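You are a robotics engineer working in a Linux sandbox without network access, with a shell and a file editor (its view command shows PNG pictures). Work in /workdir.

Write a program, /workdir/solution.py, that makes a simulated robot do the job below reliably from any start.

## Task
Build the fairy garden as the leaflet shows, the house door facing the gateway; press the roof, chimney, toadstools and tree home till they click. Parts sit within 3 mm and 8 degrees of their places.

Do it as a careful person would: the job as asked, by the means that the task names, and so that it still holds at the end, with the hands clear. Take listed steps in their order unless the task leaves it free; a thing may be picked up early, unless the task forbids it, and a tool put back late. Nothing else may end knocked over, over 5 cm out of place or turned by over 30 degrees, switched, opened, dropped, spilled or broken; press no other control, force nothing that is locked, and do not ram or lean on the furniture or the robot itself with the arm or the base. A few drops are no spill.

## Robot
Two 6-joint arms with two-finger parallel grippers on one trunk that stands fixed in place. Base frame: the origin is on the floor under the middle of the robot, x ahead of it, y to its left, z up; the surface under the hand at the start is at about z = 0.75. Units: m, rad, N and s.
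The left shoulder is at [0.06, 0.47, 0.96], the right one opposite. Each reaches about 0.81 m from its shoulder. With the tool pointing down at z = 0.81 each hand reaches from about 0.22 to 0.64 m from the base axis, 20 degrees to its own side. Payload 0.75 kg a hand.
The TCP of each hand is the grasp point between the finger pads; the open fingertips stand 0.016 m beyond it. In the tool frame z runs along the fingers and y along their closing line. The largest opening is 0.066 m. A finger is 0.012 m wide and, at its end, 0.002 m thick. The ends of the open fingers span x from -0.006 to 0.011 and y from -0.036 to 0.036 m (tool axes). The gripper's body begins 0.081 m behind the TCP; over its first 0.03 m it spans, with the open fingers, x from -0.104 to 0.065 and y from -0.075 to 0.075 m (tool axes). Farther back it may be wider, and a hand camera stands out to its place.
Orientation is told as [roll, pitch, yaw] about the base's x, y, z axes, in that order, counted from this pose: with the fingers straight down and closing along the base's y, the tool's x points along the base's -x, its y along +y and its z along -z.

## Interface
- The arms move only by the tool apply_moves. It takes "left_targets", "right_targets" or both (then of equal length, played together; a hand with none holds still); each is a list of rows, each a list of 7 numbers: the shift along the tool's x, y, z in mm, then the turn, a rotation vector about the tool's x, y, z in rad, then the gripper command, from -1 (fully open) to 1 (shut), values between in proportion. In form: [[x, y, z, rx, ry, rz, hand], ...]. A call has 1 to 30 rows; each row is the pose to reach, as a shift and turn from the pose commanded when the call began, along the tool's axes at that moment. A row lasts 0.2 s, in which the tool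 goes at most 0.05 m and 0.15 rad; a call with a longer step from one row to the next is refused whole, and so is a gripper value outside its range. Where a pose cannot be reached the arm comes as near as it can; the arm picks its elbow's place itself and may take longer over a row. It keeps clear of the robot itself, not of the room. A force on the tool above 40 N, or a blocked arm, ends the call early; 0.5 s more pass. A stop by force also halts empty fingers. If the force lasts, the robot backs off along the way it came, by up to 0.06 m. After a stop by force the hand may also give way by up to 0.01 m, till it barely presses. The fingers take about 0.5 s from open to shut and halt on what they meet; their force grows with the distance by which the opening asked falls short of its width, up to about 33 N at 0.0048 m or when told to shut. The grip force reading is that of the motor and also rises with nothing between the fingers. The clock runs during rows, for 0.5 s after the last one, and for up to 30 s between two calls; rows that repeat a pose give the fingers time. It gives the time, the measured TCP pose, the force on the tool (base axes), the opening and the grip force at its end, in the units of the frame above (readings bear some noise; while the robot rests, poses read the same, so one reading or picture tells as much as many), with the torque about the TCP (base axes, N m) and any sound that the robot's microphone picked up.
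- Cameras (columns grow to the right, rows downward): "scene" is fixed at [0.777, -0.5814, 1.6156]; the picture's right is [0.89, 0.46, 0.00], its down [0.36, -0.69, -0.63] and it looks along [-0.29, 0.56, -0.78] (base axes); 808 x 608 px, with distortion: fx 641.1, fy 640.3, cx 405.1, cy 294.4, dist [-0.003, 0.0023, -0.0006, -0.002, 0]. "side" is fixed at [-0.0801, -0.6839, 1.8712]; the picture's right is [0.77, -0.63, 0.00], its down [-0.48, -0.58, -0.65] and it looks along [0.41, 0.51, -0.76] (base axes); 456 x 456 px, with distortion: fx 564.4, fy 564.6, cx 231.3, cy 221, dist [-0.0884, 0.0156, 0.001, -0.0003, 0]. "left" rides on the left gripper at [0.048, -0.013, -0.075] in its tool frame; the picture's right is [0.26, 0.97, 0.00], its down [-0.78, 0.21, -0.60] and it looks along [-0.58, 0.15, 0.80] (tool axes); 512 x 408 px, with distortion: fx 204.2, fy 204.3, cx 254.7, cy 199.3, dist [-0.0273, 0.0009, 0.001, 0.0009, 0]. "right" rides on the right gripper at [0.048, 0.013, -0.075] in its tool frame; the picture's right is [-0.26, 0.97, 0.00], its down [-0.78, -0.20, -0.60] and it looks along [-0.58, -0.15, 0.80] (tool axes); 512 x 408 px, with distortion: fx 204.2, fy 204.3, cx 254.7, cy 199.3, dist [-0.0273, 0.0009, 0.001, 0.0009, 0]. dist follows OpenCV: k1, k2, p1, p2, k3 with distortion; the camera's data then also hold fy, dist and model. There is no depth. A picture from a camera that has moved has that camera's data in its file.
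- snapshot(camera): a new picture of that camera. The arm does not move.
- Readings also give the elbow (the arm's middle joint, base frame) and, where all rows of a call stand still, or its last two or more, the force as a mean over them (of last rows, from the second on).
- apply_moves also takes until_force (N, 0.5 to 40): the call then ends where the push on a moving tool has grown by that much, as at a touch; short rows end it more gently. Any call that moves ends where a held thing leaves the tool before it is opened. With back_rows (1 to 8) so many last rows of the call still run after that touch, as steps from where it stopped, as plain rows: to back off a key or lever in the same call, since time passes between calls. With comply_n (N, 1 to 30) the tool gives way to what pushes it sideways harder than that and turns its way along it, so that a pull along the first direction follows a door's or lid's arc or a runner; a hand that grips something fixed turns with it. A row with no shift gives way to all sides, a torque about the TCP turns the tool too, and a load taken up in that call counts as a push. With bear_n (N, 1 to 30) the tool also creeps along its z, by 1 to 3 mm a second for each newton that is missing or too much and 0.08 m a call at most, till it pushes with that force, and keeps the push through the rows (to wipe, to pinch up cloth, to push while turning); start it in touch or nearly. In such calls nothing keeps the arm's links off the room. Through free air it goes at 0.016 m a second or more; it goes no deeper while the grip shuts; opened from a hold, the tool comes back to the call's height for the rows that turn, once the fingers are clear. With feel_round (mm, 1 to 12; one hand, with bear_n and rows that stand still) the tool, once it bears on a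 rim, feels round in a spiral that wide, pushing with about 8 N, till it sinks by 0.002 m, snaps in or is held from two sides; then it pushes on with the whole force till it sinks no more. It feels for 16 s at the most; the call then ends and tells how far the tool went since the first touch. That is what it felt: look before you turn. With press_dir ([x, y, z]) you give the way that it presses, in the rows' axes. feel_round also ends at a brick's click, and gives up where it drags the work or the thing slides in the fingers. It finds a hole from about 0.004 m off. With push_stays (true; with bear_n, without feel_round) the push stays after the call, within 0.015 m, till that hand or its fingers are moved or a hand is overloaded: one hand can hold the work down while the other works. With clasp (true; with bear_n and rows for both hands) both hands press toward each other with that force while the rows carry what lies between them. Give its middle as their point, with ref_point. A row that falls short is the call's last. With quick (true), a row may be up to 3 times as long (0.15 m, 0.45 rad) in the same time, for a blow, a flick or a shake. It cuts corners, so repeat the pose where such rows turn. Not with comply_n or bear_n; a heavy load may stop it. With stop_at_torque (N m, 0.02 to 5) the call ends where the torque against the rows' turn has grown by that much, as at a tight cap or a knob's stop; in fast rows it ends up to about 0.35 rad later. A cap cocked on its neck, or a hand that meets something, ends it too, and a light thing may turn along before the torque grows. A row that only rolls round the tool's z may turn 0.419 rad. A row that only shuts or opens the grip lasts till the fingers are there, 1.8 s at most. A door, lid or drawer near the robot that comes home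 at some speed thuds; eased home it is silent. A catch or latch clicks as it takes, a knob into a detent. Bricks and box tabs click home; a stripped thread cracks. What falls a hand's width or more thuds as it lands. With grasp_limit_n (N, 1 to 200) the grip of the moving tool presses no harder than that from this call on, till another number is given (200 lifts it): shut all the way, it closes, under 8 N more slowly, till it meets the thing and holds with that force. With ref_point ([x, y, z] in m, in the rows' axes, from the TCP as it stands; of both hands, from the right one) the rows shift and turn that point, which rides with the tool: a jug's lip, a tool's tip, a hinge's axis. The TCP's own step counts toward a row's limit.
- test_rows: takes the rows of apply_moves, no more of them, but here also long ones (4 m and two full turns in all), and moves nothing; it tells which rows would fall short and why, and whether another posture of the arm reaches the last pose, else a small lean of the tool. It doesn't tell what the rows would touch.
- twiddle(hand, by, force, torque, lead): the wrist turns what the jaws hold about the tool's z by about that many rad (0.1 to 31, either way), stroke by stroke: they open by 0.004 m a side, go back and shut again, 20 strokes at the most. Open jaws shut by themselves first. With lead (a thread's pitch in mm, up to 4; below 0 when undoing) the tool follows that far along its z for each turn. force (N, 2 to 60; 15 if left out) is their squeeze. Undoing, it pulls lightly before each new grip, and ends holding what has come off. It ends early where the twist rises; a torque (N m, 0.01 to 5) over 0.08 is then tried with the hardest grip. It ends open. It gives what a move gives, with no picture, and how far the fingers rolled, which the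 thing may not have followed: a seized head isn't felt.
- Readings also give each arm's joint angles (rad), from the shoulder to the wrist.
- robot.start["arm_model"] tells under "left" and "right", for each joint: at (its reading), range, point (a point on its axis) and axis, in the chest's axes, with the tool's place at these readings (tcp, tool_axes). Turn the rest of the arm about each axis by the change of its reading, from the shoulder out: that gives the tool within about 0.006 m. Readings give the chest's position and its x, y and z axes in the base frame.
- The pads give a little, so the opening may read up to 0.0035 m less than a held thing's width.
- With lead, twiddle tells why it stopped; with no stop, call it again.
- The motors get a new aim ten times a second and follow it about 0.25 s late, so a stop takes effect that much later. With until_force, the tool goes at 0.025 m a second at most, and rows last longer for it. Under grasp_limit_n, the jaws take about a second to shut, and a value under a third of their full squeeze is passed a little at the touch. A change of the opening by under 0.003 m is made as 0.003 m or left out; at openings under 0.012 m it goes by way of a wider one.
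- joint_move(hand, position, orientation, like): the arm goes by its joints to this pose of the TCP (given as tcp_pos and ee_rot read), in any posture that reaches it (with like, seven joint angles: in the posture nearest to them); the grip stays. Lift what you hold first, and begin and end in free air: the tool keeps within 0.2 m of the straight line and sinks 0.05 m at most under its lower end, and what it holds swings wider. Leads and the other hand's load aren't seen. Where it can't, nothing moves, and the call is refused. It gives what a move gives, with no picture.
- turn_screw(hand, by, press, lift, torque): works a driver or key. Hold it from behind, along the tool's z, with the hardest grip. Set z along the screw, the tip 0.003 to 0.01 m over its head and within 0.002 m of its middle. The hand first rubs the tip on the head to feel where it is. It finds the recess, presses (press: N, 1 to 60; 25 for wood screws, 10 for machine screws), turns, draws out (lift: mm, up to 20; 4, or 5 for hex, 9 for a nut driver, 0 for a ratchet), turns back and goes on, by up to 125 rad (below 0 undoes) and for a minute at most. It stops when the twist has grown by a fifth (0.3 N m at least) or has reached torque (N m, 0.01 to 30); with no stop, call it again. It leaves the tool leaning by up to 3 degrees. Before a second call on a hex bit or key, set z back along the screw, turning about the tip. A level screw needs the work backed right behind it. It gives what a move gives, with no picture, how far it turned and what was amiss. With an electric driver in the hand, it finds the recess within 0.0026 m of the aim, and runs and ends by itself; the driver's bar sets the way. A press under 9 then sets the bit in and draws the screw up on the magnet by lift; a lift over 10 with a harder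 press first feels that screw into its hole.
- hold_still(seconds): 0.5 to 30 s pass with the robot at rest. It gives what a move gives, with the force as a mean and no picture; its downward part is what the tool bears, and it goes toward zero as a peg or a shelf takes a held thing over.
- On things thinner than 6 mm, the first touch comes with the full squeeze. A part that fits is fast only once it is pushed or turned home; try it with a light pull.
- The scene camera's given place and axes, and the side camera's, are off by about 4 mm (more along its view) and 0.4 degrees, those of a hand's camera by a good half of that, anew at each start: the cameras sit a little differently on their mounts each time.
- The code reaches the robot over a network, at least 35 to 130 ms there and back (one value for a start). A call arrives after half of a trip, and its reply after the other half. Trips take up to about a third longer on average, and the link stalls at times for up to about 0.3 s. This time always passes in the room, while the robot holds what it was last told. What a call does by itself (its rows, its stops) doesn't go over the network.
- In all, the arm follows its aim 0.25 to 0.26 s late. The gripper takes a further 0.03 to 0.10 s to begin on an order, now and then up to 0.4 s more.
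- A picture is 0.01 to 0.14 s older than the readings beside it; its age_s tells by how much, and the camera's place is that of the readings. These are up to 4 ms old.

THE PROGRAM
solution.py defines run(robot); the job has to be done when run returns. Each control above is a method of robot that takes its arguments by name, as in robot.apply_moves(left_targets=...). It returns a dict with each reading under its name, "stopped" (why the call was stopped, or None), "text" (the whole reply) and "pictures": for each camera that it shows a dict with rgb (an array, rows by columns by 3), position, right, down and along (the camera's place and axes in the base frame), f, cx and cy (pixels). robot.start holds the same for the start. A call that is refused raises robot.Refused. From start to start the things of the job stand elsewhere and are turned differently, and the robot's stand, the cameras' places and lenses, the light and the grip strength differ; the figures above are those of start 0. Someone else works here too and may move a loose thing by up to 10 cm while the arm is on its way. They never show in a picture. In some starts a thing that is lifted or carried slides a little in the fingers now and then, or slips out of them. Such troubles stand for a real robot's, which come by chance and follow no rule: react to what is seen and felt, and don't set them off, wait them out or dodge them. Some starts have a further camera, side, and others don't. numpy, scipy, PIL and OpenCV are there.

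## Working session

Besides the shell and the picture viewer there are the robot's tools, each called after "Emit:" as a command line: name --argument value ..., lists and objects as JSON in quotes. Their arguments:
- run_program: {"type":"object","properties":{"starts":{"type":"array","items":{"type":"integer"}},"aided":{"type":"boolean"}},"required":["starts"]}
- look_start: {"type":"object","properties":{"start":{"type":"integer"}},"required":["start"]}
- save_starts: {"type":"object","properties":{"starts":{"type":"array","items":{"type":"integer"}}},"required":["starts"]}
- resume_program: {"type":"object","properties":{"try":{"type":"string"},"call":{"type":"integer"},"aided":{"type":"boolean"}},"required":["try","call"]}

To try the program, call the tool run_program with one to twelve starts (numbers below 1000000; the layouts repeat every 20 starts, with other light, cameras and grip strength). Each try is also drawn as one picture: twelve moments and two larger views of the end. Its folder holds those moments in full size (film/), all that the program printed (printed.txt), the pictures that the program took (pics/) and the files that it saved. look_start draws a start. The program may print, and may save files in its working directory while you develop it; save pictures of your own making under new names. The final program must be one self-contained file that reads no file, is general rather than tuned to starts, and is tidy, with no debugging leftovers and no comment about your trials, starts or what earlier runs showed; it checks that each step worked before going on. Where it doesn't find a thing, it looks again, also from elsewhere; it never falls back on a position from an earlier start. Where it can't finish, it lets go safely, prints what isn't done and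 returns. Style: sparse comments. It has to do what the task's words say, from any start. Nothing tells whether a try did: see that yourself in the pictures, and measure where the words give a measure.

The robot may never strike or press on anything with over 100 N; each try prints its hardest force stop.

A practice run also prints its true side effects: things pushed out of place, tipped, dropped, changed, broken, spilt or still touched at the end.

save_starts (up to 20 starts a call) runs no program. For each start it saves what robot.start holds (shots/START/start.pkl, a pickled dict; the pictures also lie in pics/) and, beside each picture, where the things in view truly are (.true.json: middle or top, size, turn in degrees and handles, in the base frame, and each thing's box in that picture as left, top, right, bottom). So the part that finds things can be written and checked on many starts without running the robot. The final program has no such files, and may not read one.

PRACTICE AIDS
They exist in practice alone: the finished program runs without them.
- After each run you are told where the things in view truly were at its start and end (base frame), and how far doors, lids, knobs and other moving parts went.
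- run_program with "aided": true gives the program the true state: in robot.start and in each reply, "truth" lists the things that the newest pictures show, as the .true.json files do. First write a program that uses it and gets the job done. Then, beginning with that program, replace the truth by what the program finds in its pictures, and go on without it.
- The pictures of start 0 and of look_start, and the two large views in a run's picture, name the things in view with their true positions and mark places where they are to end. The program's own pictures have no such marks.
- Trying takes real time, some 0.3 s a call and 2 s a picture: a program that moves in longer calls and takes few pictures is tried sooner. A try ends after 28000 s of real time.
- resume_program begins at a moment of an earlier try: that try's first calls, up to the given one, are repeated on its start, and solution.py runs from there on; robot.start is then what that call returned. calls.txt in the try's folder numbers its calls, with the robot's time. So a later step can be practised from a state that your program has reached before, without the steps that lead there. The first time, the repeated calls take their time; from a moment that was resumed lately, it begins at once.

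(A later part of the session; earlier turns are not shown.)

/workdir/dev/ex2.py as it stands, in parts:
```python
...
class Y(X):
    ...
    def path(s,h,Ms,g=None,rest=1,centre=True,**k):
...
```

View /workdir/v/a.png

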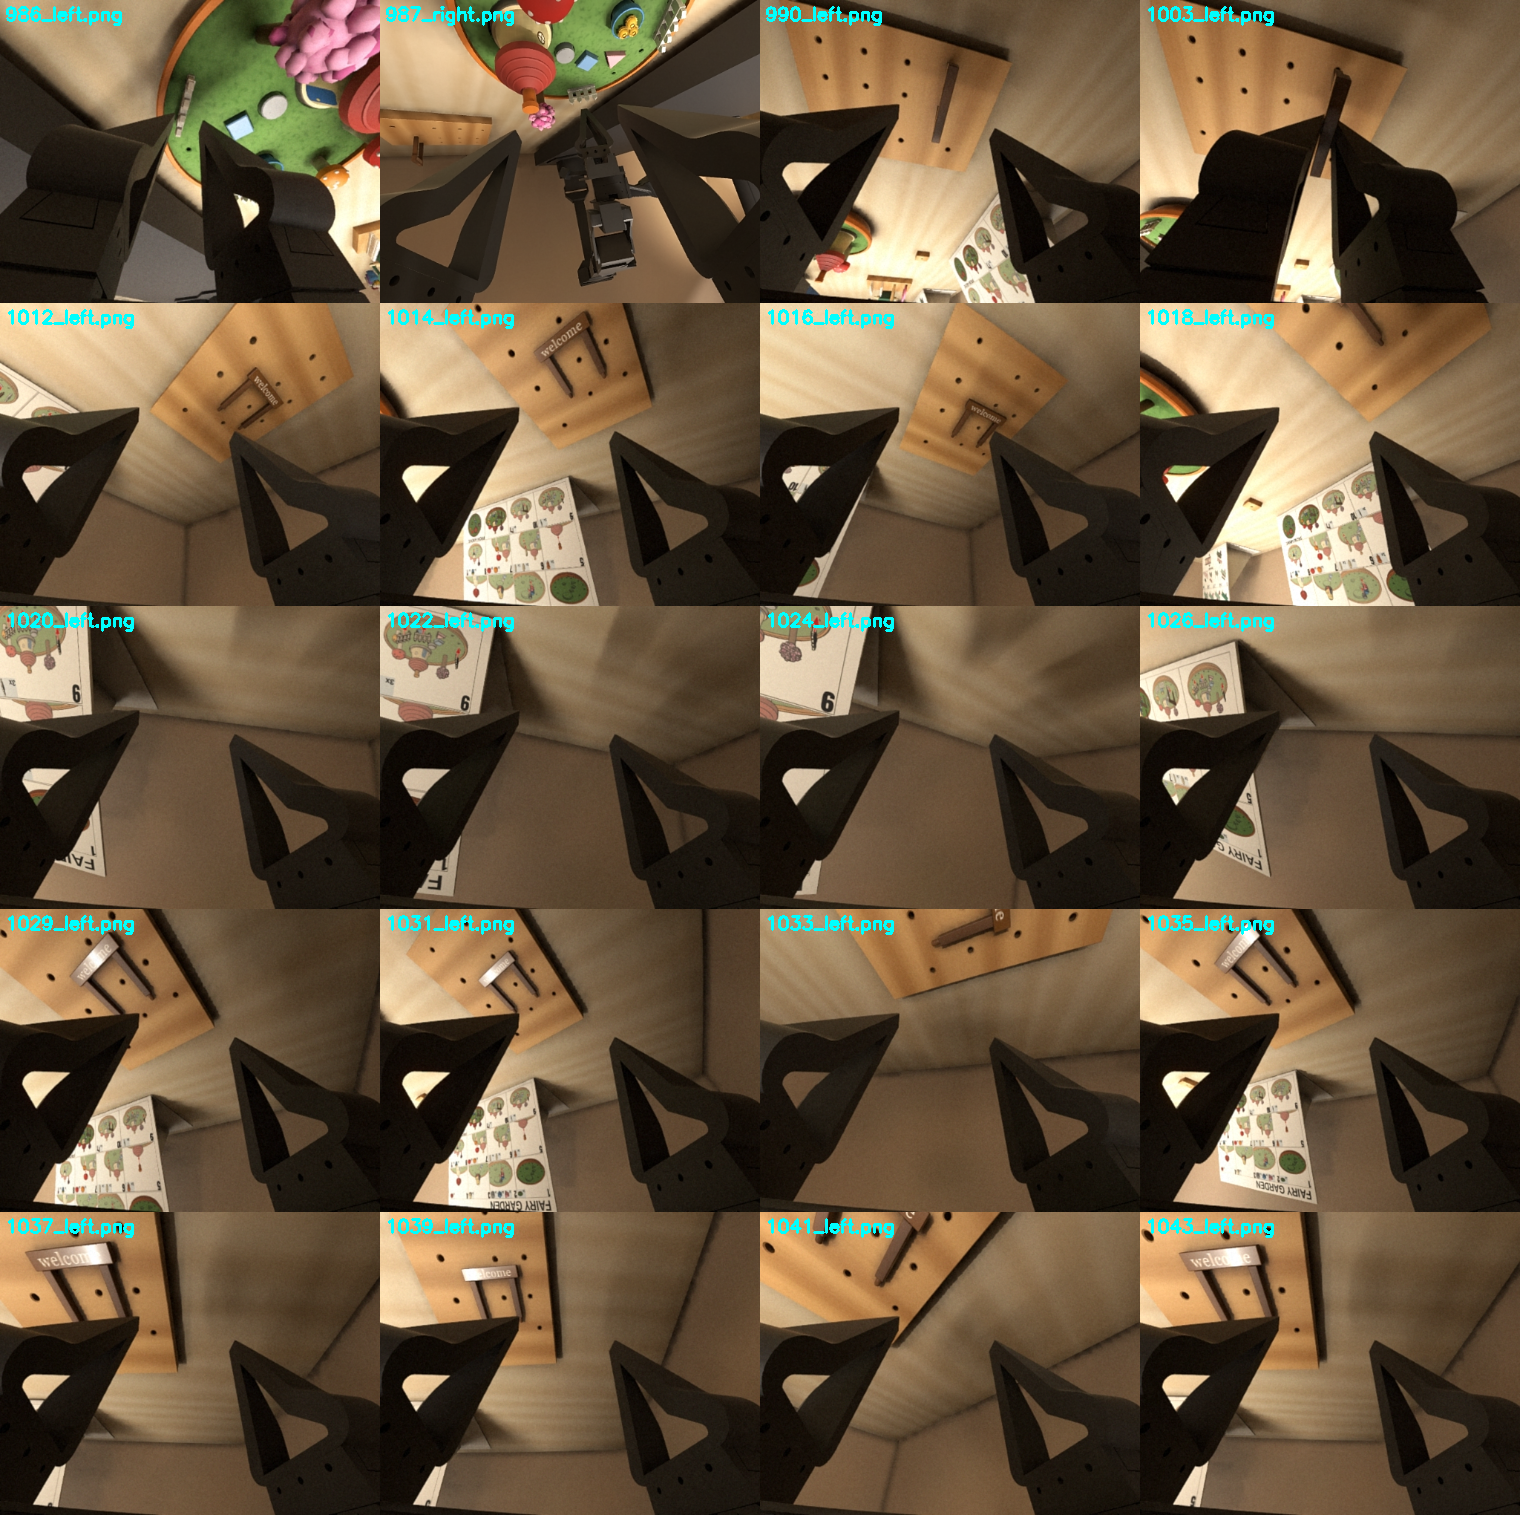

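```bash
cd /workdir; sed -n 92,182p src/d_kit.py; cat src/h_job.py; cat dev/full.py
```

```text
def pinch(height, width, bites, yaw=0.0, side=0.0, tilts=range(-180, 180, 5)):
    """Grasps that close level across an upright part: tool pose, width, bite."""
    centre = frame(about(Z, np.radians(yaw)), np.array([0, side, height]) * MM)
    return [(centre @ pointing(np.zeros(3), 0, np.radians(tilt)) @ frame(pos=(-PAD, 0, bite * MM - TIP)), width * MM, bite)
            for tilt, bite in product(tilts, bites)]


def edgewise(height, width):
    """Grasps across a flat part that get behind its middle plane, if only with a corner of the fingers."""
    return [(tool, width, bite) for tool, width, bite in pinch(height, width, (-2.5, 0, 2), 90)
            if bite * abs(tool[1, 2]) + 5.75 * abs(tool[2, 2]) > 1.2]


def steep_rather(grasps, tilt):
    """Grasps tilted by more than this count as shallow: a tapered wall holds poorly on a finger's corner."""
    return [(tool, width, bite - 16 * (-tool[2, 2] < np.cos(np.radians(tilt)))) for tool, width, bite in grasps]


def makeshift(grasps, slope=0, height=0):
    """Grasps that serve only to lay a part elsewhere; they are tipped by the slope and raised by the height."""
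    return [(frame(about(X, np.radians(slope)), Z * height * MM) @ tool, width, bite - 20) for tool, width, bite in grasps]


def outstretched(height, width):
    """Grasps by the very tips, for a part at the end of the arm's reach."""
    return makeshift(pinch(height, width, (-4, -1), tilts=(-55, -50, -45, 45, 50, 55)))


def lengthwise(low, high, bite, tilts=(0,)):
    grasps = pinch(0, high - low, [bite], tilts=tilts)
    return makeshift(grasps, -90, (low + high) / 2) + makeshift(grasps, 90, (low + high) / 2)


def round_about(height, width, bite):
    """Grasps from all sides of a ball."""
    return [grasp for slope in (-50, -35, 0, 35, 50)
            for grasp in makeshift(pinch(0, width, [bite], tilts=range(0, 360, 15)), slope, height)]


def tipped(tilt, spin=0):
    return about(X, np.radians(tilt)) @ about(Z, np.radians(spin))


def resting(shape, rot):
    return frame(rot, -np.r_[(rot @ shape.middle)[:2], (shape.corners @ rot[2]).min()])


# colours as seen beside the table: log brightness, log red to green, log blue to green
GREY, BLUE, ROSE, CREAM = (0.01, -0.1, 0.18), (-0.01, -0.3, 0.36), (0.1, 0.14, 0.21), (0.2, -0.06, 0.06)
WHITE, RED, ORANGE, BRICK = (0.03, -0.14, 0.24), (-0.5, 0.73, 0.08), (-0.15, 0.2, -0.33), (-0.35, 0.39, -0.42)
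BROWN, WOOD, GLOSSY_WOOD, BEIGE = (-0.7, 0.25, -0.15), (-0.15, 0.17, -0.3), (0, 0.11, -0.16), (-0.2, 0.02, -0.18)
PINK, TEAL, YELLOW = (-0.3, 0.4, 0.5), (-0.9, -0.6, 0.3), (-0.3, 0.1, -0.8)
GRASS, LEAF = (-0.4, -0.4, -0.39), (-0.9, -0.25, -0.3)


class Kind:
    """A sort of part. Its grasps repeat turns times round its axis; if even, those turns leave it the same."""

    def __init__(self, shape, colours, rests, grasps=(), turns=24, even=True, steepest=180):
        self.shape, self.colours, self.even, self.steepest = shape, np.array(colours), even, steepest
        self.rests = [resting(shape, tipped(*np.atleast_1d(rest))) for rest in rests]
        self.turns = frame(about(Z, np.arange(turns) * 2 * np.pi / turns))
        self.round, self.offered = even and turns > 4, grasps
        self.upright = rests[0] == 0
        self.steady = self.upright and np.ptp(shape.corners[shape.corners[:, 2] == 0, 0]) > 0.015

    def period(self, pose):
        """The turn about the vertical after which the part looks the same; 0 if it always does."""
        if abs(pose[2, 2]) < 0.99 or not self.even:
            return 2 * np.pi
        return 0 if self.round else 2 * np.pi / len(self.turns)

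    @cached_property
    def postures(self):
        """Ways in which the part may lie when it leans on something."""
        spins = [0] if self.round else np.arange(0, 360 / len(self.turns) if self.even else 180, 45)
        return [resting(self.shape, tipped(tilt, spin)) for tilt, spin in product(range(0, self.steepest + 1, 18), spins)]

    @cached_property
    def grasps(self):
        """Tool poses (turn, variant), widths, and costs; none that would press another spot of the part."""
        def fits(tool, width, _):
            points = place(tool, skin(width + 4 * MM))
            return np.all(self.shape.depth(points[norm(points - self.shape.middle) < self.shape.radius]) < 0)

        tools, widths, bites = map(np.array, zip(*(grasp for grasp in self.offered if fits(*grasp))))
        return self.turns[:, None] @ tools, widths, 0.08 * (bites.max() - bites)


def stone(outline, colour, spin, grasps, turns):
    shape = Shape([np.vstack([level(outline, 0), level(outline, 16), level(outline * 0.92, 17)])])


# ---------------------------------------------------------------- both arms among the things

class Thing:
    """Its seat is its pose on its base: another thing, an arm, or None for the room."""

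    def __init__(self, name, shape, kind=None, clicks=False):
        self.name, self.shape, self.kind, self.clicks = name, shape, kind, clicks
        self.base = self.seat = self.gripped = self.last = None
        self.clicked = self.checked = self.askew = self.missed = self.sought = False
        self.ends, self.pressed, self.trust = 0.0, 0, 0

    @property
    def pose(self):
        return self.base.pose @ self.seat if self.base else self.seat

    @property
    def root(self):
        return self.base.root if isinstance(self.base, Thing) else self

    @property
    def home(self):
        """A part that stays silent under two hard presses and is seen right down had clicked before."""
        return self.checked and (self.clicked or not self.clicks or self.pressed > 1)

    def doubt(self, shift, turning, axes=np.eye(3)):
        """Its twists if it may be so many mm and degrees off."""
        return spread(np.multiply(shift, MM), np.radians(turning), self.pose[:3, :3] @ self.shape.middle, axes)

    def settle(self, pose, base=None):
        self.base, self.seat = base, inverse(base.pose) @ pose if base else pose

    def lose(self):
        if self.root.seat is not None:
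            self.last, self.sought = self.middle, False
        self.settle(None)

    def away(self, pose):
        return norm(place(pose, self.shape.middle)[0] - self.middle)

    def reversed(self, pose):
        """The pose with a stalk's two ends swapped."""
        return pose @ frame(about(X, np.pi), 2 * self.shape.pieces[1].mean(0))

    @property
    def middle(self):
        return place(self.pose, self.shape.middle)[0]

    @property
    def corners(self):
        return place(self.pose, self.shape.corners)


def sloping(elevation, azimuth=None):
    """Rates lines of sight by how far they are from this slope and bearing."""
    def dislike(rays):
        aside = 0 if azimuth is None else wrap(heading(rays) - azimuth)
        return 4 * (np.arcsin(-rays[:, 2]) - elevation) ** 2 + 2 * aside ** 2
    return dislike


def crosswise(bearing):
    """Prefers low lines of sight square to the bearing."""
    return lambda rays: sloping(0.55)(rays) + 4 * np.cos(heading(rays) - bearing) ** 2


class Hands:
    def __init__(self, robot):
        self.robot = robot
        self.arms = {hand: Arm(robot, hand) for hand in HANDS}
        self.things, self.tried = [], []

    def other(self, arm):
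        return self.arms[HANDS[arm.hand == "left"]]

    def nearest(self, spot):
        return self.arms[HANDS[int(spot[1] < 0)]]

    def known(self, *without):
        return [thing for thing in self.things if thing.root.seat is not None and thing not in without]

    def others(self, *without):
        return [(thing.shape, thing.pose) for thing in self.known(*without)]

    def room(self, *without, reserved=()):
        return Room([*reserved, *(place(thing.pose, solid) for thing in self.known(*without)
                                  if not isinstance(thing.base, Arm) for solid in thing.shape.solids)], self.tried)

    def held(self, arm):
        return [thing for thing in self.things if thing.base is arm]

    def load(self, arm):
        return np.vstack([np.zeros((0, 3))] + [place(thing.seat, thing.shape.corners[::2]) for thing in self.held(arm)])

    def neighbour(self, arm):
        other = self.other(arm)
        return cKDTree(bulk(other.hand, other.joints, other.width, self.load(other)))

    def travel(self, arm, goal, most=np.inf):
        """Goes to these joint angles, unless the way there is riskier than most."""
        if not np.all(np.isfinite(goal)):
            raise Mishap("out of reach")
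        if norm(goal - arm.joints) > 0.06:
            risk, path = route(arm, goal, self.room(), self.neighbour(arm), self.load(arm))
            log("  risk", arm.hand, risk, len(path), risk > most) if risk > 1 else None  # dev
            if risk > most:
                return False
            arm.bias = np.zeros(6)
            arm.follow(path)
        return True

    def park(self, arm):
        self.travel(arm, PARKED[arm.hand])

    def look(self, arm):
        picture = self.robot.snapshot(camera=arm.hand)["pictures"][arm.hand]
        readings = solve(arm.hand, camera_pose(picture) @ inverse(arm.mount))
        view = View(picture, arm.camera(readings), arm.screens()[:2] + self.other(arm).screens() + [PLATE])
        view.arm, view.readings = arm, readings
        looked(view)  # dev
        return view

    @staticmethod
    def renew(view):
        """Brings the camera's pose in line with what is now known of its arm."""
        view.move(view.arm.camera(view.readings), riding=2)

    def vantage(self, arm, points, distance, dislike, without=()):
        """Moves the hand's camera to where it sees the points well; dislike rates the lines of sight."""
        azimuth, tilt, lean, away = np.array(list(product(np.arange(24) * np.pi / 12, np.arange(-0.5, 1.1, 0.2),
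                                                          (0.15, 0.3, 0.45, 0.7), distance * np.array([1, 1.2, 1.5, 2])))).T
        tools = pointing(np.zeros(3), azimuth, tilt)
        rays = np.einsum("nij,nj->ni", tools[:, :3, :3], np.c_[-np.sin(lean), 0 * lean, np.cos(lean)])
        eyes = points.mean(0) - rays * away[:, None]
        q = solve(arm.hand, shifted(tools, eyes - tools[:, :3, :3] @ arm.mount[:3, 3]))
        cost = (strain(q) + 3 * np.log(away / distance) + dislike(rays) + 2 * np.abs(lean - 0.33)
                + 0.15 * np.nan_to_num(norm(q - arm.joints)))
        order = np.argsort(cost)[:min(600, np.isfinite(cost).sum())]
        cloud = bulk(arm.hand, q[order], OPEN, every=5)
        clear = ((self.room().sunk(cloud)[..., 2].max(1) < -20)
                 & np.isinf(self.neighbour(arm).query(cloud, distance_upper_bound=0.04)[0].min(1)))
        screens, order = self.others(*without) + self.other(arm).screens() + [PLATE], order[clear][:80]
        cost = cost[order] + [8 * screened(eyes[k], points, screens).mean() for k in order]
        for _ in range(4):
            if np.isfinite(cost).any():
                goal = q[order[cost.argmin()]]
                if not self.held(arm):
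                    arm.open(OPEN)
                if self.travel(arm, goal, 30):
                    return True
                cost[norm(q[order] - goal) < 0.6] = np.inf
        return False

    def refit(self, thing, views, shift, turning, axes=np.eye(3), pose=None):
        """Fits a thing that may be so many mm and degrees off."""
        pose = thing.pose if pose is None else pose
        basis = spread(np.multiply(shift, MM), np.radians(turning), pose[:3, :3] @ thing.shape.middle, axes)
        fit = seek(thing.shape, pose, basis, views, self.others(thing))
        fitted(thing, views, pose, fit)  # dev
        return fit
import os; os.environ['OMP_NUM_THREADS']=os.environ['OPENBLAS_NUM_THREADS']='1'
import sys; sys.path.insert(0,'/workdir/dev')
from job import *
def run(robot): main(robot,lambda B:(B.begin(),B.build(),B.end()))
```

```bash
cd /workdir; python - <<'E'
import cv2,numpy as np,glob,os
d='runs/041_start199/pics/'
fs=sorted(glob.glob(d+'*.png'),key=lambda f:int(os.path.basename(f).split('_')[0]))
sel=[f for f in fs if 1046<=int(os.path.basename(f).split('_')[0])]
print([os.path.basename(f)[:-9] for f in sel])
t=[]
for f in sel[:30]:
    im=cv2.resize(cv2.imread(f),(300,239)); cv2.putText(im,os.path.basename(f),(5,20),0,0.6,(255,255,0),2); t.append(im)
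while len(t)%5: t.append(0*t[0])
cv2.imwrite('v/a.png',np.vstack([np.hstack(t[i:i+5]) for i in range(0,len(t),5)]))
E
awk '$1>=984 && $1<1130' runs/041_start199/calls.txt | awk '{printf "%s:%d:%s ", $1,$2,substr($4,1,1)}' | fold -w 200; cat src/c_view.py
```

```text
['1046', '1053', '1055', '1057', '1059', '1061', '1068', '1070', '1072', '1075', '1077', '1084', '1086', '1088', '1090', '1093', '1114', '1116', '1118', '1120', '1122', '1129', '1131', '1134', '1136', '1138', '1145', '1147', '1149', '1151', '1154', '1162', '1163_', '1166', '1168', '1170', '1172', '1174', '1195', '1197', '1199', '1202', '1204', '1211', '1213', '1215', '1217', '1220', '1227', '1229', '1231', '1233', '1235', '1256', '1258', '1260', '1262', '1265', '1277', '1279', '1281', '1283', '1285', '1292', '1294', '1296', '1298', '1301', '1321', '1323', '1325', '1327', '1330', '1337', '1339', '1341', '1343', '1352', '1353_', '1356', '1358', '1360', '1362', '1364', '1371', '1373', '1375', '1377', '1380', '1392', '1394', '1396', '1398', '1400', '1421', '1423', '1425', '1427', '1430', '1437', '1439', '1441', '1443', '1450', '1452', '1454', '1456', '1458', '1478', '1480', '1482', '1485', '1487', '1507', '1509', '1511', '1513', '1515', '1527', '1529', '1531', '1533', '1537', '1554', '1556', '1558', '1560', '1562', '1564', '1566', '1568', '1570', '1572', '1574', '1576']
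984:1575:a 985:1575:s 986:1576:a 987:1577:a 988:1579:a 989:1580:a 990:1584:a 991:1587:a 992:1587:s 993:1590:a 994:1590:s 995:1592:a 996:1593:s 997:1597:a 998:1597:s 999:1633:a 1000:1633:s 1001:1635:a 
1002:1636:a 1003:1636:a 1004:1638:a 1005:1643:a 1006:1647:a 1007:1647:s 1008:1650:a 1009:1650:s 1010:1657:a 1011:1657:s 1012:1663:a 1013:1663:s 1014:1699:a 1015:1699:s 1016:1700:a 1017:1701:a 1018:170
3:a 1019:1704:a 1020:1709:a 1021:1713:a 1022:1713:s 1023:1715:a 1024:1715:s 1025:1718:a 1026:1718:s 1027:1723:a 1028:1723:s 1029:1756:a 1030:1757:s 1031:1758:a 1032:1759:a 1033:1760:a 1034:1761:a 1035
:1762:a 1036:1763:a 1037:1764:a 1038:1764:a 1039:1765:a 1040:1767:a 1041:1768:a 1042:1769:a 1043:1770:a 1044:1772:a 1045:1773:a 1046:1774:a 1047:1775:a 1048:1776:a 1049:1779:a 1050:1783:a 1051:1783:s 
1052:1786:a 1053:1786:s 1054:1789:a 1055:1789:s 1056:1793:a 1057:1794:s 1058:1830:a 1059:1830:s 1060:1831:a 1061:1832:a 1062:1833:a 1063:1834:a 1064:1838:a 1065:1842:a 1066:1842:s 1067:1845:a 1068:184
5:s 1069:1851:a 1070:1851:s 1071:1856:a 1072:1856:s 1073:1888:a 1074:1889:s 1075:1890:a 1076:1891:a 1077:1891:a 1078:1893:a 1079:1897:a 1080:1900:a 1081:1900:s 1082:1902:a 1083:1903:s 1084:1906:a 1085
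:1907:s 1086:1912:a 1087:1912:s 1088:1948:a 1089:1949:s 1090:1950:a 1091:1950:a 1092:1952:a 1093:1953:a 1094:1958:a 1095:1962:a 1096:1965:a 1097:1965:s 1098:1965:s 1099:1977:a 1100:1981:a 1101:1981:s 
1102:1984:a 1103:1984:s 1104:1987:a 1105:1987:s 1106:1992:a 1107:1993:s 1108:2026:a 1109:2026:s 1110:2028:a 1111:2028:a 1112:2030:a 1113:2031:a 1114:2032:a 1115:2033:a 1116:2033:a 1117:2035:a 1118:203
6:a 1119:2037:a 1120:2038:a 1121:2039:a 1122:2041:a 1123:2042:a 1124:2043:a 1125:2044:a 1126:2045:a 1127:2048:a 1128:2052:a 1129:2052:s 

# ---------------------------------------------------------------- pictures

def camera_pose(picture):
    left, _, right = np.linalg.svd(np.column_stack([picture["right"], picture["down"], picture["along"]]))
    return frame(left @ right, picture["position"])


def screened(eye, points, screens):
    """Which points one of the placed shapes hides from the eye."""
    hidden, sight = np.zeros(len(points), bool), unit(points - eye)
    for shape, pose in screens:
        near = norm(np.cross(place(pose, shape.middle)[0] - eye, sight)) < shape.radius + 0.002
        if near.any():
            local = place(inverse(pose), np.vstack([points[near], eye]))
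            hidden[near] |= shape.crossed(local[:-1], local[-1] - local[:-1], near=0.02, far=0.9, margin=0.0008)
    return hidden


class Group:
    """Placed shapes that move as one; the first counts most."""

    def __init__(self, members):
        self.members, self.detail = members, members[0][0].detail

    def outline(self, eye, step, most):
        found = []
        for k, (shape, pose) in enumerate(self.members):
            points, along, out, *flags = shape.outline(place(inverse(pose), eye)[0], step, most // 20 if k else most)
            points = place(pose, points)
            shown = ~screened(eye, points, self.members[:k] + self.members[k + 1:])
            found.append([a[shown] for a in (points, along @ pose[:3, :3].T, out @ pose[:3, :3].T, *flags)])
        return [np.concatenate(column) for column in zip(*found)]


class View:
    """A picture, the pose of its camera and the things that may hide others in it."""

    def __init__(self, picture, pose, screens=()):
        self.image = picture["rgb"].astype(np.float32)
        self.focal = np.array([picture["f"], picture.get("fy", picture["f"])])
        self.centre = np.array([picture["cx"], picture["cy"]])
        self.dist = np.array(picture.get("dist", np.zeros(5)), float)
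        self.pose, self.screens = pose, list(screens)
        self.blind = np.zeros(self.image.shape[:2], bool)

    @property
    def eye(self):
        return self.pose[:3, 3]

    def move(self, pose, riding=0):
        """Sets the camera's pose; so many of the screens ride with it."""
        self.screens[:riding] = [(shape, pose @ inverse(self.pose) @ spot) for shape, spot in self.screens[:riding]]
        self.pose = pose

    def project(self, points):
        local = (points - self.eye) @ self.pose[:3, :3]
        depth = np.maximum(local[..., 2], 1e-4)
        x, y = np.clip(local[..., 0] / depth, -2, 2), np.clip(local[..., 1] / depth, -2, 2)
        k1, k2, p1, p2, k3 = self.dist
        r = np.minimum(x * x + y * y, 3)
        gain = 1 + r * (k1 + r * (k2 + r * k3))
        return self.centre + self.focal * np.stack([x * gain + 2 * p1 * x * y + p2 * (r + 2 * x * x),
                                                    y * gain + 2 * p2 * x * y + p1 * (r + 2 * y * y)], -1)

    def inside(self, pixels, border=3):
        framed = np.all((pixels > border) & (pixels < np.array(self.image.shape[1::-1]) - 1 - border), -1)
        return framed & ~self.read(self.blind, pixels)

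    def outline(self, shape, pose, others, most):
        """Pixels on the shape's visible edges, their normals, their motion under a twist, kinds and silhouette flags."""
        points, along, out, kind, outer = shape.outline(place(inverse(pose), self.eye)[0], 2 / self.focal[0], most)
        points = place(pose, points)
        pixels = self.project(points)
        slopes = (self.project(points[:, None] + np.eye(3) * 1e-5) - pixels[:, None]) / 1e-5
        normals = unit(np.einsum("ni,nij->nj", along @ pose[:3, :3].T, slopes))[:, ::-1] * (1, -1)
        normals *= np.where(np.einsum("ni,nij,nj->n", out @ pose[:3, :3].T, slopes, normals) < 0, -1, 1)[:, None]
        slopes = slopes.transpose(0, 2, 1)
        flow = np.concatenate([slopes, np.cross((points - pose[:3, 3])[:, None], slopes)], 2)
        keep = self.inside(pixels)
        keep[keep] = ~screened(self.eye, points[keep], [*self.screens, *others])
        return [a[keep] for a in (pixels, normals, flow, kind, outer)]

    def sample(self, pixels, image=None):
        pixels = pixels.astype(np.float32)
        return cv2.remap(self.image if image is None else image, pixels[..., 0], pixels[..., 1], cv2.INTER_CUBIC,
                         borderMode=cv2.BORDER_REPLICATE)

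    @cached_property
    def ridges(self):
        """Edge strength times the cosine and sine of twice the edge's direction, blurred a little."""
        smooth = cv2.GaussianBlur(self.image, (0, 0), 0.8)
        light = cv2.blur(smooth, (5, 5)).mean(2) + 12
        gx, gy = (cv2.Sobel(smooth, -1, *order, scale=0.25) for order in ((1, 0), (0, 1)))
        pair = np.dstack([(gx * gx - gy * gy).sum(2), 2 * (gx * gy).sum(2)])
        return cv2.GaussianBlur(pair / (norm(pair) + (0.2 * light) ** 2)[..., None], (0, 0), 1.0)

    def read(self, image, pixels):
        column, row = (np.clip(pixels[..., k] + 0.5, 0, image.shape[1 - k] - 1).astype(int) for k in range(2))
        return image[row, column]

    def match(self, pixels, normals):
        """How well edges with these normals show at the pixels."""
        double = np.c_[normals[:, 0] ** 2 - normals[:, 1] ** 2, 2 * normals[:, 0] * normals[:, 1]]
        return np.sum(self.read(self.ridges, pixels) * double, (-1, -2)) / max(len(normals), 20)

    def ground(self, pixels, z):
        """The points at this height that the pixels show."""
        matrix = np.array([[self.focal[0], 0, self.centre[0]], [0, self.focal[1], self.centre[1]], [0, 0, 1]])
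        flat = cv2.undistortPoints(np.reshape(pixels, (-1, 1, 2)).astype(float), matrix, self.dist)[:, 0]
        rays = np.c_[flat, np.ones(len(flat))] @ self.pose[:3, :3].T
        return self.eye + rays * (z - self.pose[2, 3]) / np.minimum(rays[:, 2:], -1e-3)

    def edges(self, pixels, normals, kind, reach):
        """Offsets and strengths of the edges that each normal crosses."""
        steps = np.arange(-reach - 1.5, reach + 1.6, 0.5)
        lines = pixels[:, None] + normals[:, None] * steps[:, None]
        side = normals[:, None, ::-1] * (1, -1)
        colour = sum(self.sample(lines + side * k) for k in (-0.8, 0, 0.8)) / 3
        change = colour[:, 4:] + colour[:, 3:-1] - colour[:, 1:-3] - colour[:, :-4]
        wide = cv2.blur(colour, (9, 1))[:, 2:-2] + 12
        size = np.where((kind == DARK)[:, None], change.mean(2),
                        np.where((kind == GREEN)[:, None], change[..., 0] - change[..., 1],
                                 norm(change - 0.5 * wide * (change.sum(2) / wide.sum(2))[..., None])))
        before, middle, after = size[:, :-2], size[:, 1:-1], size[:, 2:]
        peak = (middle > before) & (middle >= after) & (middle > 0)
        offsets = steps[3:-3] + peak * 0.25 * (after - before) / np.maximum(2 * middle - before - after, 1e-6)
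        return offsets, peak * middle / wide.mean(2)[:, 1:-1]


class Fit:
    def __init__(self, pose, score, count, info, surprise):
        self.pose, self.score, self.count, self.info, self.surprise = pose, score, count, info, surprise


def track(shape, start, basis, views, others=(), reach=3.0, guess=None):
    """Fits the shape's edges to the views; the pose stays start + basis @ x, with a unit normal prior on x.

    Blur swells or shrinks a silhouette, so each view adds one such unknown to x."""
    x = np.r_[np.zeros(basis.shape[1]) if guess is None else guess, np.zeros(len(views))]
    basis = np.c_[basis, np.zeros((6, len(views)))]
    for widths in ((reach, reach * 0.7, reach * 0.5), (1.3, 1.0, 0.8), (0.7, 0.7)):
        pose, found = twisted(start, basis @ x), []
        for view, own in zip(views, np.eye(len(x))[-len(views):]):
            pixels, normals, flow, kind, outer = view.outline(shape, pose, others, shape.detail)
            if len(pixels) > 3:
                weight, swell = np.where(outer | (kind != ANY), 1, 0.6), np.outer(0.3 * outer, own)
                found.append([np.einsum("nj,njk->nk", normals, flow), swell, weight, weight * min(1, 5 / len(pixels) ** 0.6),
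                              *view.edges(pixels + normals * (swell @ x)[:, None], normals, kind, np.ceil(2 * widths[0]))])
        if not found:
            return Fit(start, 0.0, 0, np.zeros((6, 6)), 0.0)
        motion, swell, worth, weight, offsets, strength = map(np.concatenate, zip(*found))
        slope, base, rows = motion @ basis + swell, x.copy(), np.arange(len(motion))
        for width in widths:
            miss = offsets - (slope @ (x - base))[:, None]
            pull = strength ** 2 / (strength + 0.1) * np.exp(-0.5 * (miss / width) ** 2)
            best = pull.argmax(1)
            belief = pull[rows, best] / (pull[rows, best] + 0.08)
            trust = weight * belief / max(0.25, 0.25 * width ** 2)
            x += np.linalg.solve(slope.T * trust @ slope + np.eye(len(x)), slope.T @ (trust * miss[rows, best]) - x)
    shared = motion.T * trust @ swell
    info = motion.T * trust @ motion - shared @ np.linalg.solve(swell.T * trust @ swell + np.eye(len(x)), shared.T)
    return Fit(twisted(start, basis @ x), belief @ worth / worth.sum(), len(rows), info, norm(x))


def seek(shape, start, basis, views, others=(), tries=700):
    """Tracks from a start that may be far off, after a random search that narrows down on the best matches."""
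    random = np.random.default_rng(0)
    axes, sizes, _ = np.linalg.svd(basis, full_matrices=False)
    basis, size = (axes * sizes)[:, sizes > 1e-6], np.sum(sizes > 1e-6)
    centre, leaders = np.zeros(size), np.zeros((1, size))
    for width in (1.2, 0.4, 0.15, 0.06):
        trials = leaders[random.integers(len(leaders), size=tries)] + width * random.normal(size=(tries, size))
        score = -0.004 * np.sum(trials ** 2, 1)
        for view in views:
            pixels, normals, flow, _, _ = view.outline(shape, twisted(start, basis @ centre), others, shape.detail // 2)
            score += view.match(pixels + np.moveaxis(flow @ basis @ (trials - centre).T, 2, 0), normals) / len(views)
        leaders = trials[np.argsort(-score)[:12]]
        centre = leaders[0]
    fit = track(shape, start, basis, views, others, guess=centre)
    return fit if fit.score > 0.65 else max(fit, track(shape, start, basis, views, others), key=lambda fit: fit.score)


def firmness(shape, fit, eye):
    """The fit's information, allowing for a shape that is a little off."""
    slack = 0.3 * MM / shape.radius
    middle = fit.pose[:3, :3] @ shape.middle
    doubt = np.c_[spread(0.25 * MM, slack, middle), np.r_[slack * (fit.pose[:3, 3] + middle - eye), 0, 0, 0]]
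    return np.linalg.solve(np.eye(6) + fit.info @ doubt @ doubt.T, fit.info)


def fuse(bases, twists, infos):
    """The x, with a unit normal prior, for which each basis @ x best explains its twist; outliers count for little."""
    trust = np.ones(len(bases))
    for _ in range(6):
        weighed = np.einsum("n,nij,nik->njk", trust, bases, infos)
        x = np.linalg.solve(np.sum(weighed @ bases, 0) + np.eye(bases.shape[2]), np.einsum("njk,nk->j", weighed, twists))
        miss = twists - bases @ x
        trust = 1 / (1 + np.einsum("ni,nij,nj->n", miss, infos, miss) / 9)
    return x
```

View /workdir/v/a.png

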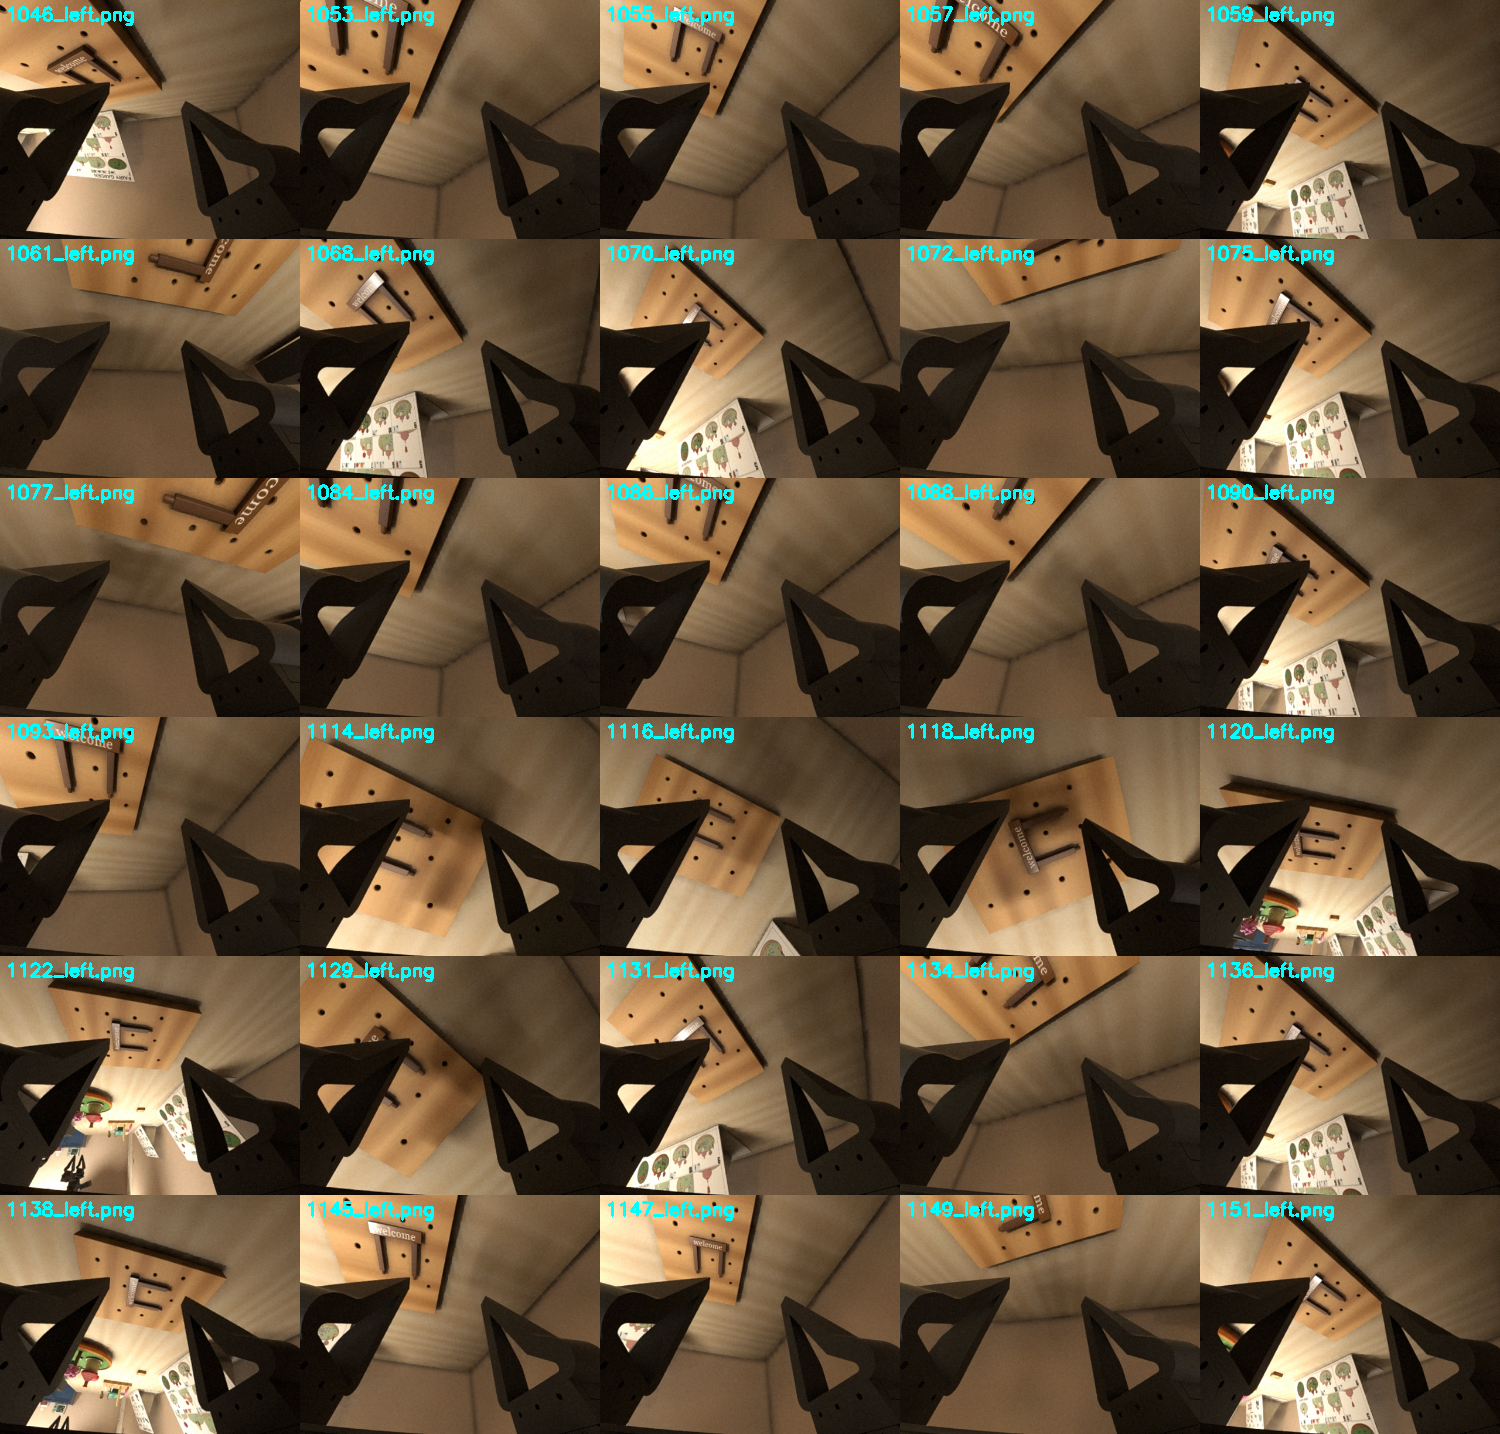

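```bash
cd /workdir; cat src/f_room.py
```

```text
# ---------------------------------------------------------------- planning

ORIGIN, CELLS, MARGINS = np.array([0.0, -0.85]), (1000, 1600), np.array([1, 4, 9])
FURNITURE = [box((0, 0.183), (-0.85, 0.75), [TABLE + 0.085]), box((0, 1), (0.6, 0.75), [2]), box((0.88, 1), (-0.85, 0.75), [2])]
# joint, sign, where it begins to be awkward, where it gives out, the cost there
JOINT_LIMITS = np.array([(1, 1, 1.0, 1.21, 1.2), (2, -1, -1.0, -0.52, 1), (2, 1, 2.4, 2.75, 1), (3, 1, 1.2, 2.4, 1),
                         (3, -1, 1.2, 2.4, 1), (4, -1, -0.75, -0.15, 1.8), (4, -1, -0.33, -0.15, 14), (4, 1, 1.95, 2.14, 1),
                         (5, 1, 1.7, 2.9, 1), (5, -1, 1.7, 2.9, 1)])
BLOCKED, BACK = 20.0, 0.04
PARKED = {hand: solve(hand, pointing([0.3, side * 0.36, 0.98], -side * 0.4, 0.1)) for hand, side in zip(HANDS, (1, -1))}


def strain(q):
    """How awkward a posture is, by the joints' limits and the wrist's nearness to the trunk; infinite where it can't be had."""
    joint, sign, soft, hard, worst = JOINT_LIMITS.T
    reach = UPPER * np.sin(q[..., 1:2] + BEND) + FORE * np.sin(q[..., 1:2] + q[..., 2:3])
    trunk = np.hypot(SHOULDER["left"][0] + reach * np.cos(q[..., :1]), SHOULDER["left"][1] - reach * np.sin(np.abs(q[..., :1])))
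    share = np.concatenate([(q[..., joint.astype(int)] * sign - soft) / (hard - soft), (0.19 - trunk) / 0.055], -1)
    share = np.nan_to_num(share, nan=2)
    return np.sum(np.where(share < 1, np.r_[worst, 1] * np.maximum(share, 0) ** 2 + 50 * np.maximum(share - 0.9, 0), np.inf), -1)


def bulk(hand, q, opening, load=np.zeros((0, 3)), every=1):
    """Points over the forearm, the gripper and its load."""
    points, _, tool = links(hand, q)
    spine = points[..., 2:3, :] + np.linspace(0, 1, 8)[:, None] * (points[..., 3:4, :] - points[..., 2:3, :])
    return np.concatenate([place(tool, np.vstack([skin(opening)[::every], load])),
                           *(spine + 0.033 * way for way in (X, -X, Y, -Y, -Z))], -2)


class Room:
    """Height maps in mm of convex solids, widened by each of the margins; and the tool's poses that have been tried."""

    def __init__(self, solids, tried=()):
        self.tried = np.reshape(tried, (-1, 4, 4))
        maps = [np.zeros(CELLS, np.int16) for _ in MARGINS]
        for solid in sorted([*solids, *FURNITURE], key=lambda points: points[:, 2].max()):
            hull = cv2.convexHull(np.round((solid[:, :2] - ORIGIN) / MM).astype(np.int32)[:, ::-1].copy())
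            top = max(round((solid[:, 2].max() - TABLE) / MM), 0)
            for heights, margin in zip(maps, MARGINS):
                cv2.fillConvexPoly(heights, hull, top)
                cv2.polylines(heights, [hull], True, top, int(2 * margin))
        self.maps = cv2.merge(maps)

    def sunk(self, points):
        """How many mm the points lie under the surface, for each margin."""
        row, column = (np.clip((points[..., k] - ORIGIN[k]) / MM + 0.5, 0, CELLS[k] - 1).astype(int) for k in range(2))
        return self.maps[row, column] - ((points[..., 2:] - TABLE) / MM).astype(np.float32)

    def crowding(self, tools, openings):
        care = np.clip(-SKIN[:, 2:] / 0.04, 0, 1) * MARGINS
        sunk = self.sunk(place(tools, skin(openings))) + care.astype(np.float32)
        tight, near, far = sunk.max(-2).T
        blocked = BLOCKED + tight + 0.2 * np.sum(sunk[..., 0] > 1, -1)
        return np.where(tight > 1, blocked, 0) + np.clip(near / 4, 0, 1) + 0.4 * np.clip(far / 4, 0, 1)

    def staleness(self, tools):
        """What was tried on the same spot and left the work undone is better done another way."""
        apart = np.sum((tools[:, None] - self.tried) ** 2 / np.array([0.2, 0.2, 0.2, 0.0003]), (2, 3))
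        return 2.5 * np.exp(-apart).sum(1)


def opening_for(width):
    return np.minimum(width + 13 * MM, OPEN)


def backed(tools, by):
    return tools @ frame(pos=-by * Z)


def tool_costs(hand, tools, openings, room):
    """For each of the tool's poses, the cost of coming along the fingers and leaving upward, or the reverse."""
    costs = np.full(tools.shape[:-2], np.inf)
    upright = (np.abs(tools[..., 2, 1]) < 0.48) & (tools[..., 2, 2] < -0.4)
    tools, openings = tools[upright], np.broadcast_to(openings, costs.shape)[upright]
    cost = np.max([strain(solve(hand, spot)) for spot in (tools, backed(tools, BACK), shifted(tools, 0.025 * Z))], 0)
    cost += 0.8 * np.arccos(np.clip(-tools[:, 2, 2], -1, 1)) ** 2 + 4 * np.abs(tools[:, 2, 1])
    able = np.flatnonzero(cost < np.inf)
    for chunk in np.array_split(able, len(able) // 200 + 1) if len(able) else ():
        cost[chunk] += room.crowding(tools[chunk], openings[chunk]) + room.staleness(tools[chunk])
    costs[upright] = cost
    return costs


def grasp_costs(hand, kind, pose, room):
    grasps, widths, shallow = kind.grasps
    return tool_costs(hand, pose @ grasps, opening_for(widths), room) + shallow / 2


class Move:
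    """A hand's grasp of a part; the tool comes to it off by the slant.

    The part then goes to its place, or to one of the spots, or to the meeting: its pose there and the other hand's move."""

    def __init__(self, cost, hand=None, grasp=None, width=0.0, opening=None, slant=np.eye(4)):
        self.cost, self.hand, self.grasp, self.width, self.slant = cost, hand, grasp, width, slant
        self.opening = opening or opening_for(width)
        self.spots = self.meeting = None


def cheapest(moves):
    return min(moves, key=lambda move: move.cost)


def plain_move(hand, kind, taking, leaving):
    """The best grasp, given the grasps' costs where the part is taken and where it is left."""
    total = taking + (leaving.min(0) if kind.even else leaving)
    turn_index, variant = np.unravel_index(total.argmin(), total.shape)
    grasps, widths, _ = kind.grasps
    return Move(total.min(), hand, grasps[turn_index, variant], widths[variant])


def wedged_move(hand, kind, pose, taking, room):
    """For a part that lies hard against something: searches round the plain grasps, with less opening."""
    random, count = np.random.default_rng(0), 1500
    grasps, widths, _ = kind.grasps
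    options = np.argwhere(taking <= min(np.sort(taking, None)[:400].max(), 1e6))
    if not len(options):
        return Move(np.inf)
    options, knobs = options[random.integers(len(options), size=count)], np.zeros((count, 7))
    for scatter in (0.8, 0.4, 0.25, 0.15):
        knobs = np.clip(knobs + scatter * random.normal(size=knobs.shape), -1, 1)
        plain, width = grasps[tuple(options.T)], widths[options[:, 1]]
        opening = np.minimum(width + (9 + 4 * knobs[:, 6]) * MM, OPEN)
        shift = np.c_[3.5 * MM * knobs[:, 0], ((opening - width) / 2 - 1.5 * MM) * knobs[:, 1], MM * (knobs[:, 2] - 1)]
        slant = frame(turn(0.14 * knobs[:, 3:6]), shift + 0.011 * Z) @ frame(pos=-0.011 * Z)
        costs = tool_costs(hand, pose @ plain @ slant, opening, room) + 0.3 * np.sum(knobs[:, :6] ** 2, 1) - 0.3 * knobs[:, 6]
        best = np.argsort(costs)[np.arange(count) % 20]
        options, knobs = options[best], knobs[best]
    return Move(costs[best[0]], hand, plain[best[0]], width[best[0]], opening[best[0]], slant[best[0]])


def apart(tools, widths, other_widths):
    """Whether grippers at these poses, told in another gripper's axes, keep clear of it while both open and shut."""
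    points = place(tools, skin(widths + 6 * MM))
    aside = np.abs(points[..., 1]) - other_widths[:, None] / 2
    folded = np.stack([points[..., 0], aside - np.clip(aside - MM, 0, 7 * MM), points[..., 2]], -1)
    depths = [max(FINGER.depth(a).max() + 3 * MM, BODY.depth(b).max() + 10 * MM) for a, b in zip(folded, points)]
    return np.array(depths) < 0


def passing_move(hands, kind, taking, leaving, room):
    """For a part that has to be turned over: the first hand takes it, and the second takes it over in the air."""
    random, count = np.random.default_rng(0), 12000
    grasps, widths, _ = kind.grasps
    costs = np.array([taking, np.broadcast_to(leaving.min(0) if kind.even else leaving, leaving.shape)]).reshape(2, -1)
    grasps, widths = grasps.reshape(-1, 4, 4), np.tile(widths, len(grasps))
    pairs = np.array([random.choice(np.flatnonzero(each <= each.min() + 2), count) for each in costs])
    pairs = pairs[:, np.sum(grasps[pairs[0], :3, 2] * grasps[pairs[1], :3, 2], 1) < 0.05][:, :400]
    for a, b in ((0, 1), (1, 0)):
        pairs = pairs[:, apart(inverse(grasps[pairs[a]]) @ grasps[pairs[b]], widths[pairs[b]], widths[pairs[a]])]
    if not pairs.size:
        return Move(np.inf)
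    # the first tool's x, y, z, azimuth, tilt and roll
    middle, extent = np.array([0.45, 0, 0.97, 0, 0.9, 0]), np.array([0.15, 0.25, 0.09, 3.2, 0.9, 3.2])
    pairs, knobs = pairs[:, random.integers(pairs.shape[1], size=count)], random.uniform(-1, 1, (count, 6))
    for scatter in (0, 0.2, 0.1, 0.05):
        knobs = np.clip(knobs + scatter * random.normal(size=knobs.shape), -1, 1)
        values = middle + knobs * extent
        poses = pointing(values[:, :3], *values[:, 3:].T) @ inverse(grasps[pairs[0]])
        beneath = values[:, None, :3] * (1, 1, 0) + level(polygon(0.04, 6), TABLE)
        total = 0.3 * knobs[:, 2] + 3 * (room.sunk(beneath)[..., 2] > 0).mean(1)
        for hand, each, chosen in zip(hands, costs, pairs):
            tools = poses @ grasps[chosen]
            total += each[chosen] + np.maximum(strain(solve(hand, tools)), strain(solve(hand, backed(tools, 0.06))))
            total += np.clip(room.sunk(place(tools, skin(OPEN)[::25]))[..., 2].max(1) + 30, 0, None)
        best = np.argsort(total)[np.arange(count // 3) % 40]
        pairs, knobs = pairs[:, best], knobs[best]
    give, take = (Move(total.min(), hand, grasps[k], widths[k]) for hand, k in zip(hands, pairs[:, 0]))
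    give.meeting = poses[best[0]], take
    return give


def raking(shape, pose, room):
    """Where the fingertips get lowest behind a part, to draw it the way that is clearest: cost, hand, tool's pose, way."""
    random, count = np.random.default_rng(0), 8000
    corners, middle, ways = place(pose, shape.corners), place(pose, shape.middle)[0], level(polygon(1, 24), 0)
    swept = corners * (1, 1, 0) + (TABLE + 0.005) * Z + np.array([6, 12, 20, 30])[:, None, None, None] * MM * ways[:, None]
    outward = unit(middle - SHOULDER["left" if middle[1] > 0 else "right"])
    way = ways[np.argmin((room.sunk(swept) > 0).mean((0, 2, 3)) + 0.01 * ways @ outward)]
    tips = middle * (1, 1, 0) - np.outer(random.uniform(0, ((middle - corners) @ way).max() + 0.008, count), way)
    tips[:, 2] = random.uniform(TABLE + 0.004, corners[:, 2].max(), count)
    turned = pointing(tips, random.uniform(0, 2 * np.pi, count), random.uniform(-0.9, 0.9, count))
    tools = turned @ frame(about(X, random.uniform(-0.3, 0.3, count))) @ frame(pos=(-PAD, 0, -TIP))
    points = place(inverse(pose) @ tools, skin(0)[SKIN[:, 2] > -0.005])
    tools = tools[np.array([shape.depth(each).max() for each in points]) < 1.5 * MM]
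    ends = shifted(tools, 0.02 * way + 0.03 * Z)
    costs = np.array([tool_costs(hand, tools, 0, room) + strain(solve(hand, ends)) for hand in HANDS])
    height = place(tools, skin(0))[..., 2].min(1) - corners[:, 2].max()
    hand, best = np.unravel_index(np.argmin(costs + 1500 * height), costs.shape)
    return costs[hand, best], HANDS[hand], tools[best], way


def raised(hand, q, by):
    """The tool that much higher, leaning outward as far as the reach demands."""
    _, axes, tool = links(hand, q)
    options = solve(hand, frame(about(axes[1], -np.arange(0, 0.7, 0.07)) @ tool[:3, :3], tool[:3, 3] + by * Z))
    able = options[strain(options) < max(1.5, strain(q) + 0.1)]
    return able[0] if len(able) else q - by / 0.5 * np.eye(6)[1]


def route(arm, goal, room, neighbour, load):
    """Joint angles that lead up, across and down to the goal, as low as keeps clear of the room and the other arm.

    The risk, which comes first, sums by how many mm the margins are infringed along the way."""
    hand, best = arm.hand, (np.inf, None, None)
    ends, outward = np.array([arm.joints, goal]), np.eye(6)[0] * (0.3 if hand == "left" else -0.3)
    lowest = bulk(hand, ends, arm.width, load)[..., 2].min(-1) - TABLE
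    for detour, height in product(range(4), (0, 0.05, 0.075, 0.1, 0.13, 0.17, 0.22)):
        up, down = (raised(hand, q, height - low) if height > low + 0.005 else q for q, low in zip(ends, lowest))
        stops = [ends[0], up, *([], [down + outward], [up + outward], [PARKED[hand]])[detour], down, goal]
        legs, risk = [], 0.0
        for k, (start, end) in enumerate(zip(stops, stops[1:])):
            if norm(end - start) > 1e-6:
                legs.append(arm.between(start, end))
                points = bulk(hand, np.linspace(start, end, 2 * len(legs[-1]) + 1)[1:], arm.width, load, 2)
                sunk = room.sunk(points).max(1)
                risk += np.clip(sunk[:, 2] + 15 if 0 < k < len(stops) - 2 else sunk[:, 0], 0, 20).sum()
                near = np.maximum(0.028 - neighbour.query(points[:, ::3], distance_upper_bound=0.028)[0].min(1), 0)
                risk += np.sum((near / 0.003) ** 2)
        path = np.vstack(legs or [goal])
        best = min(best, (risk + 0.3 * len(path), risk, path), key=lambda option: option[0])
        if risk == 0:
            break
    return best[1:]
```

Emit:
save_starts --starts '[199]'

```text
shots/199: start.pkl, pics/000_scene.true.json, pics/000_right.true.json, pics/000_left.true.json, pics/000_side.true.json
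```

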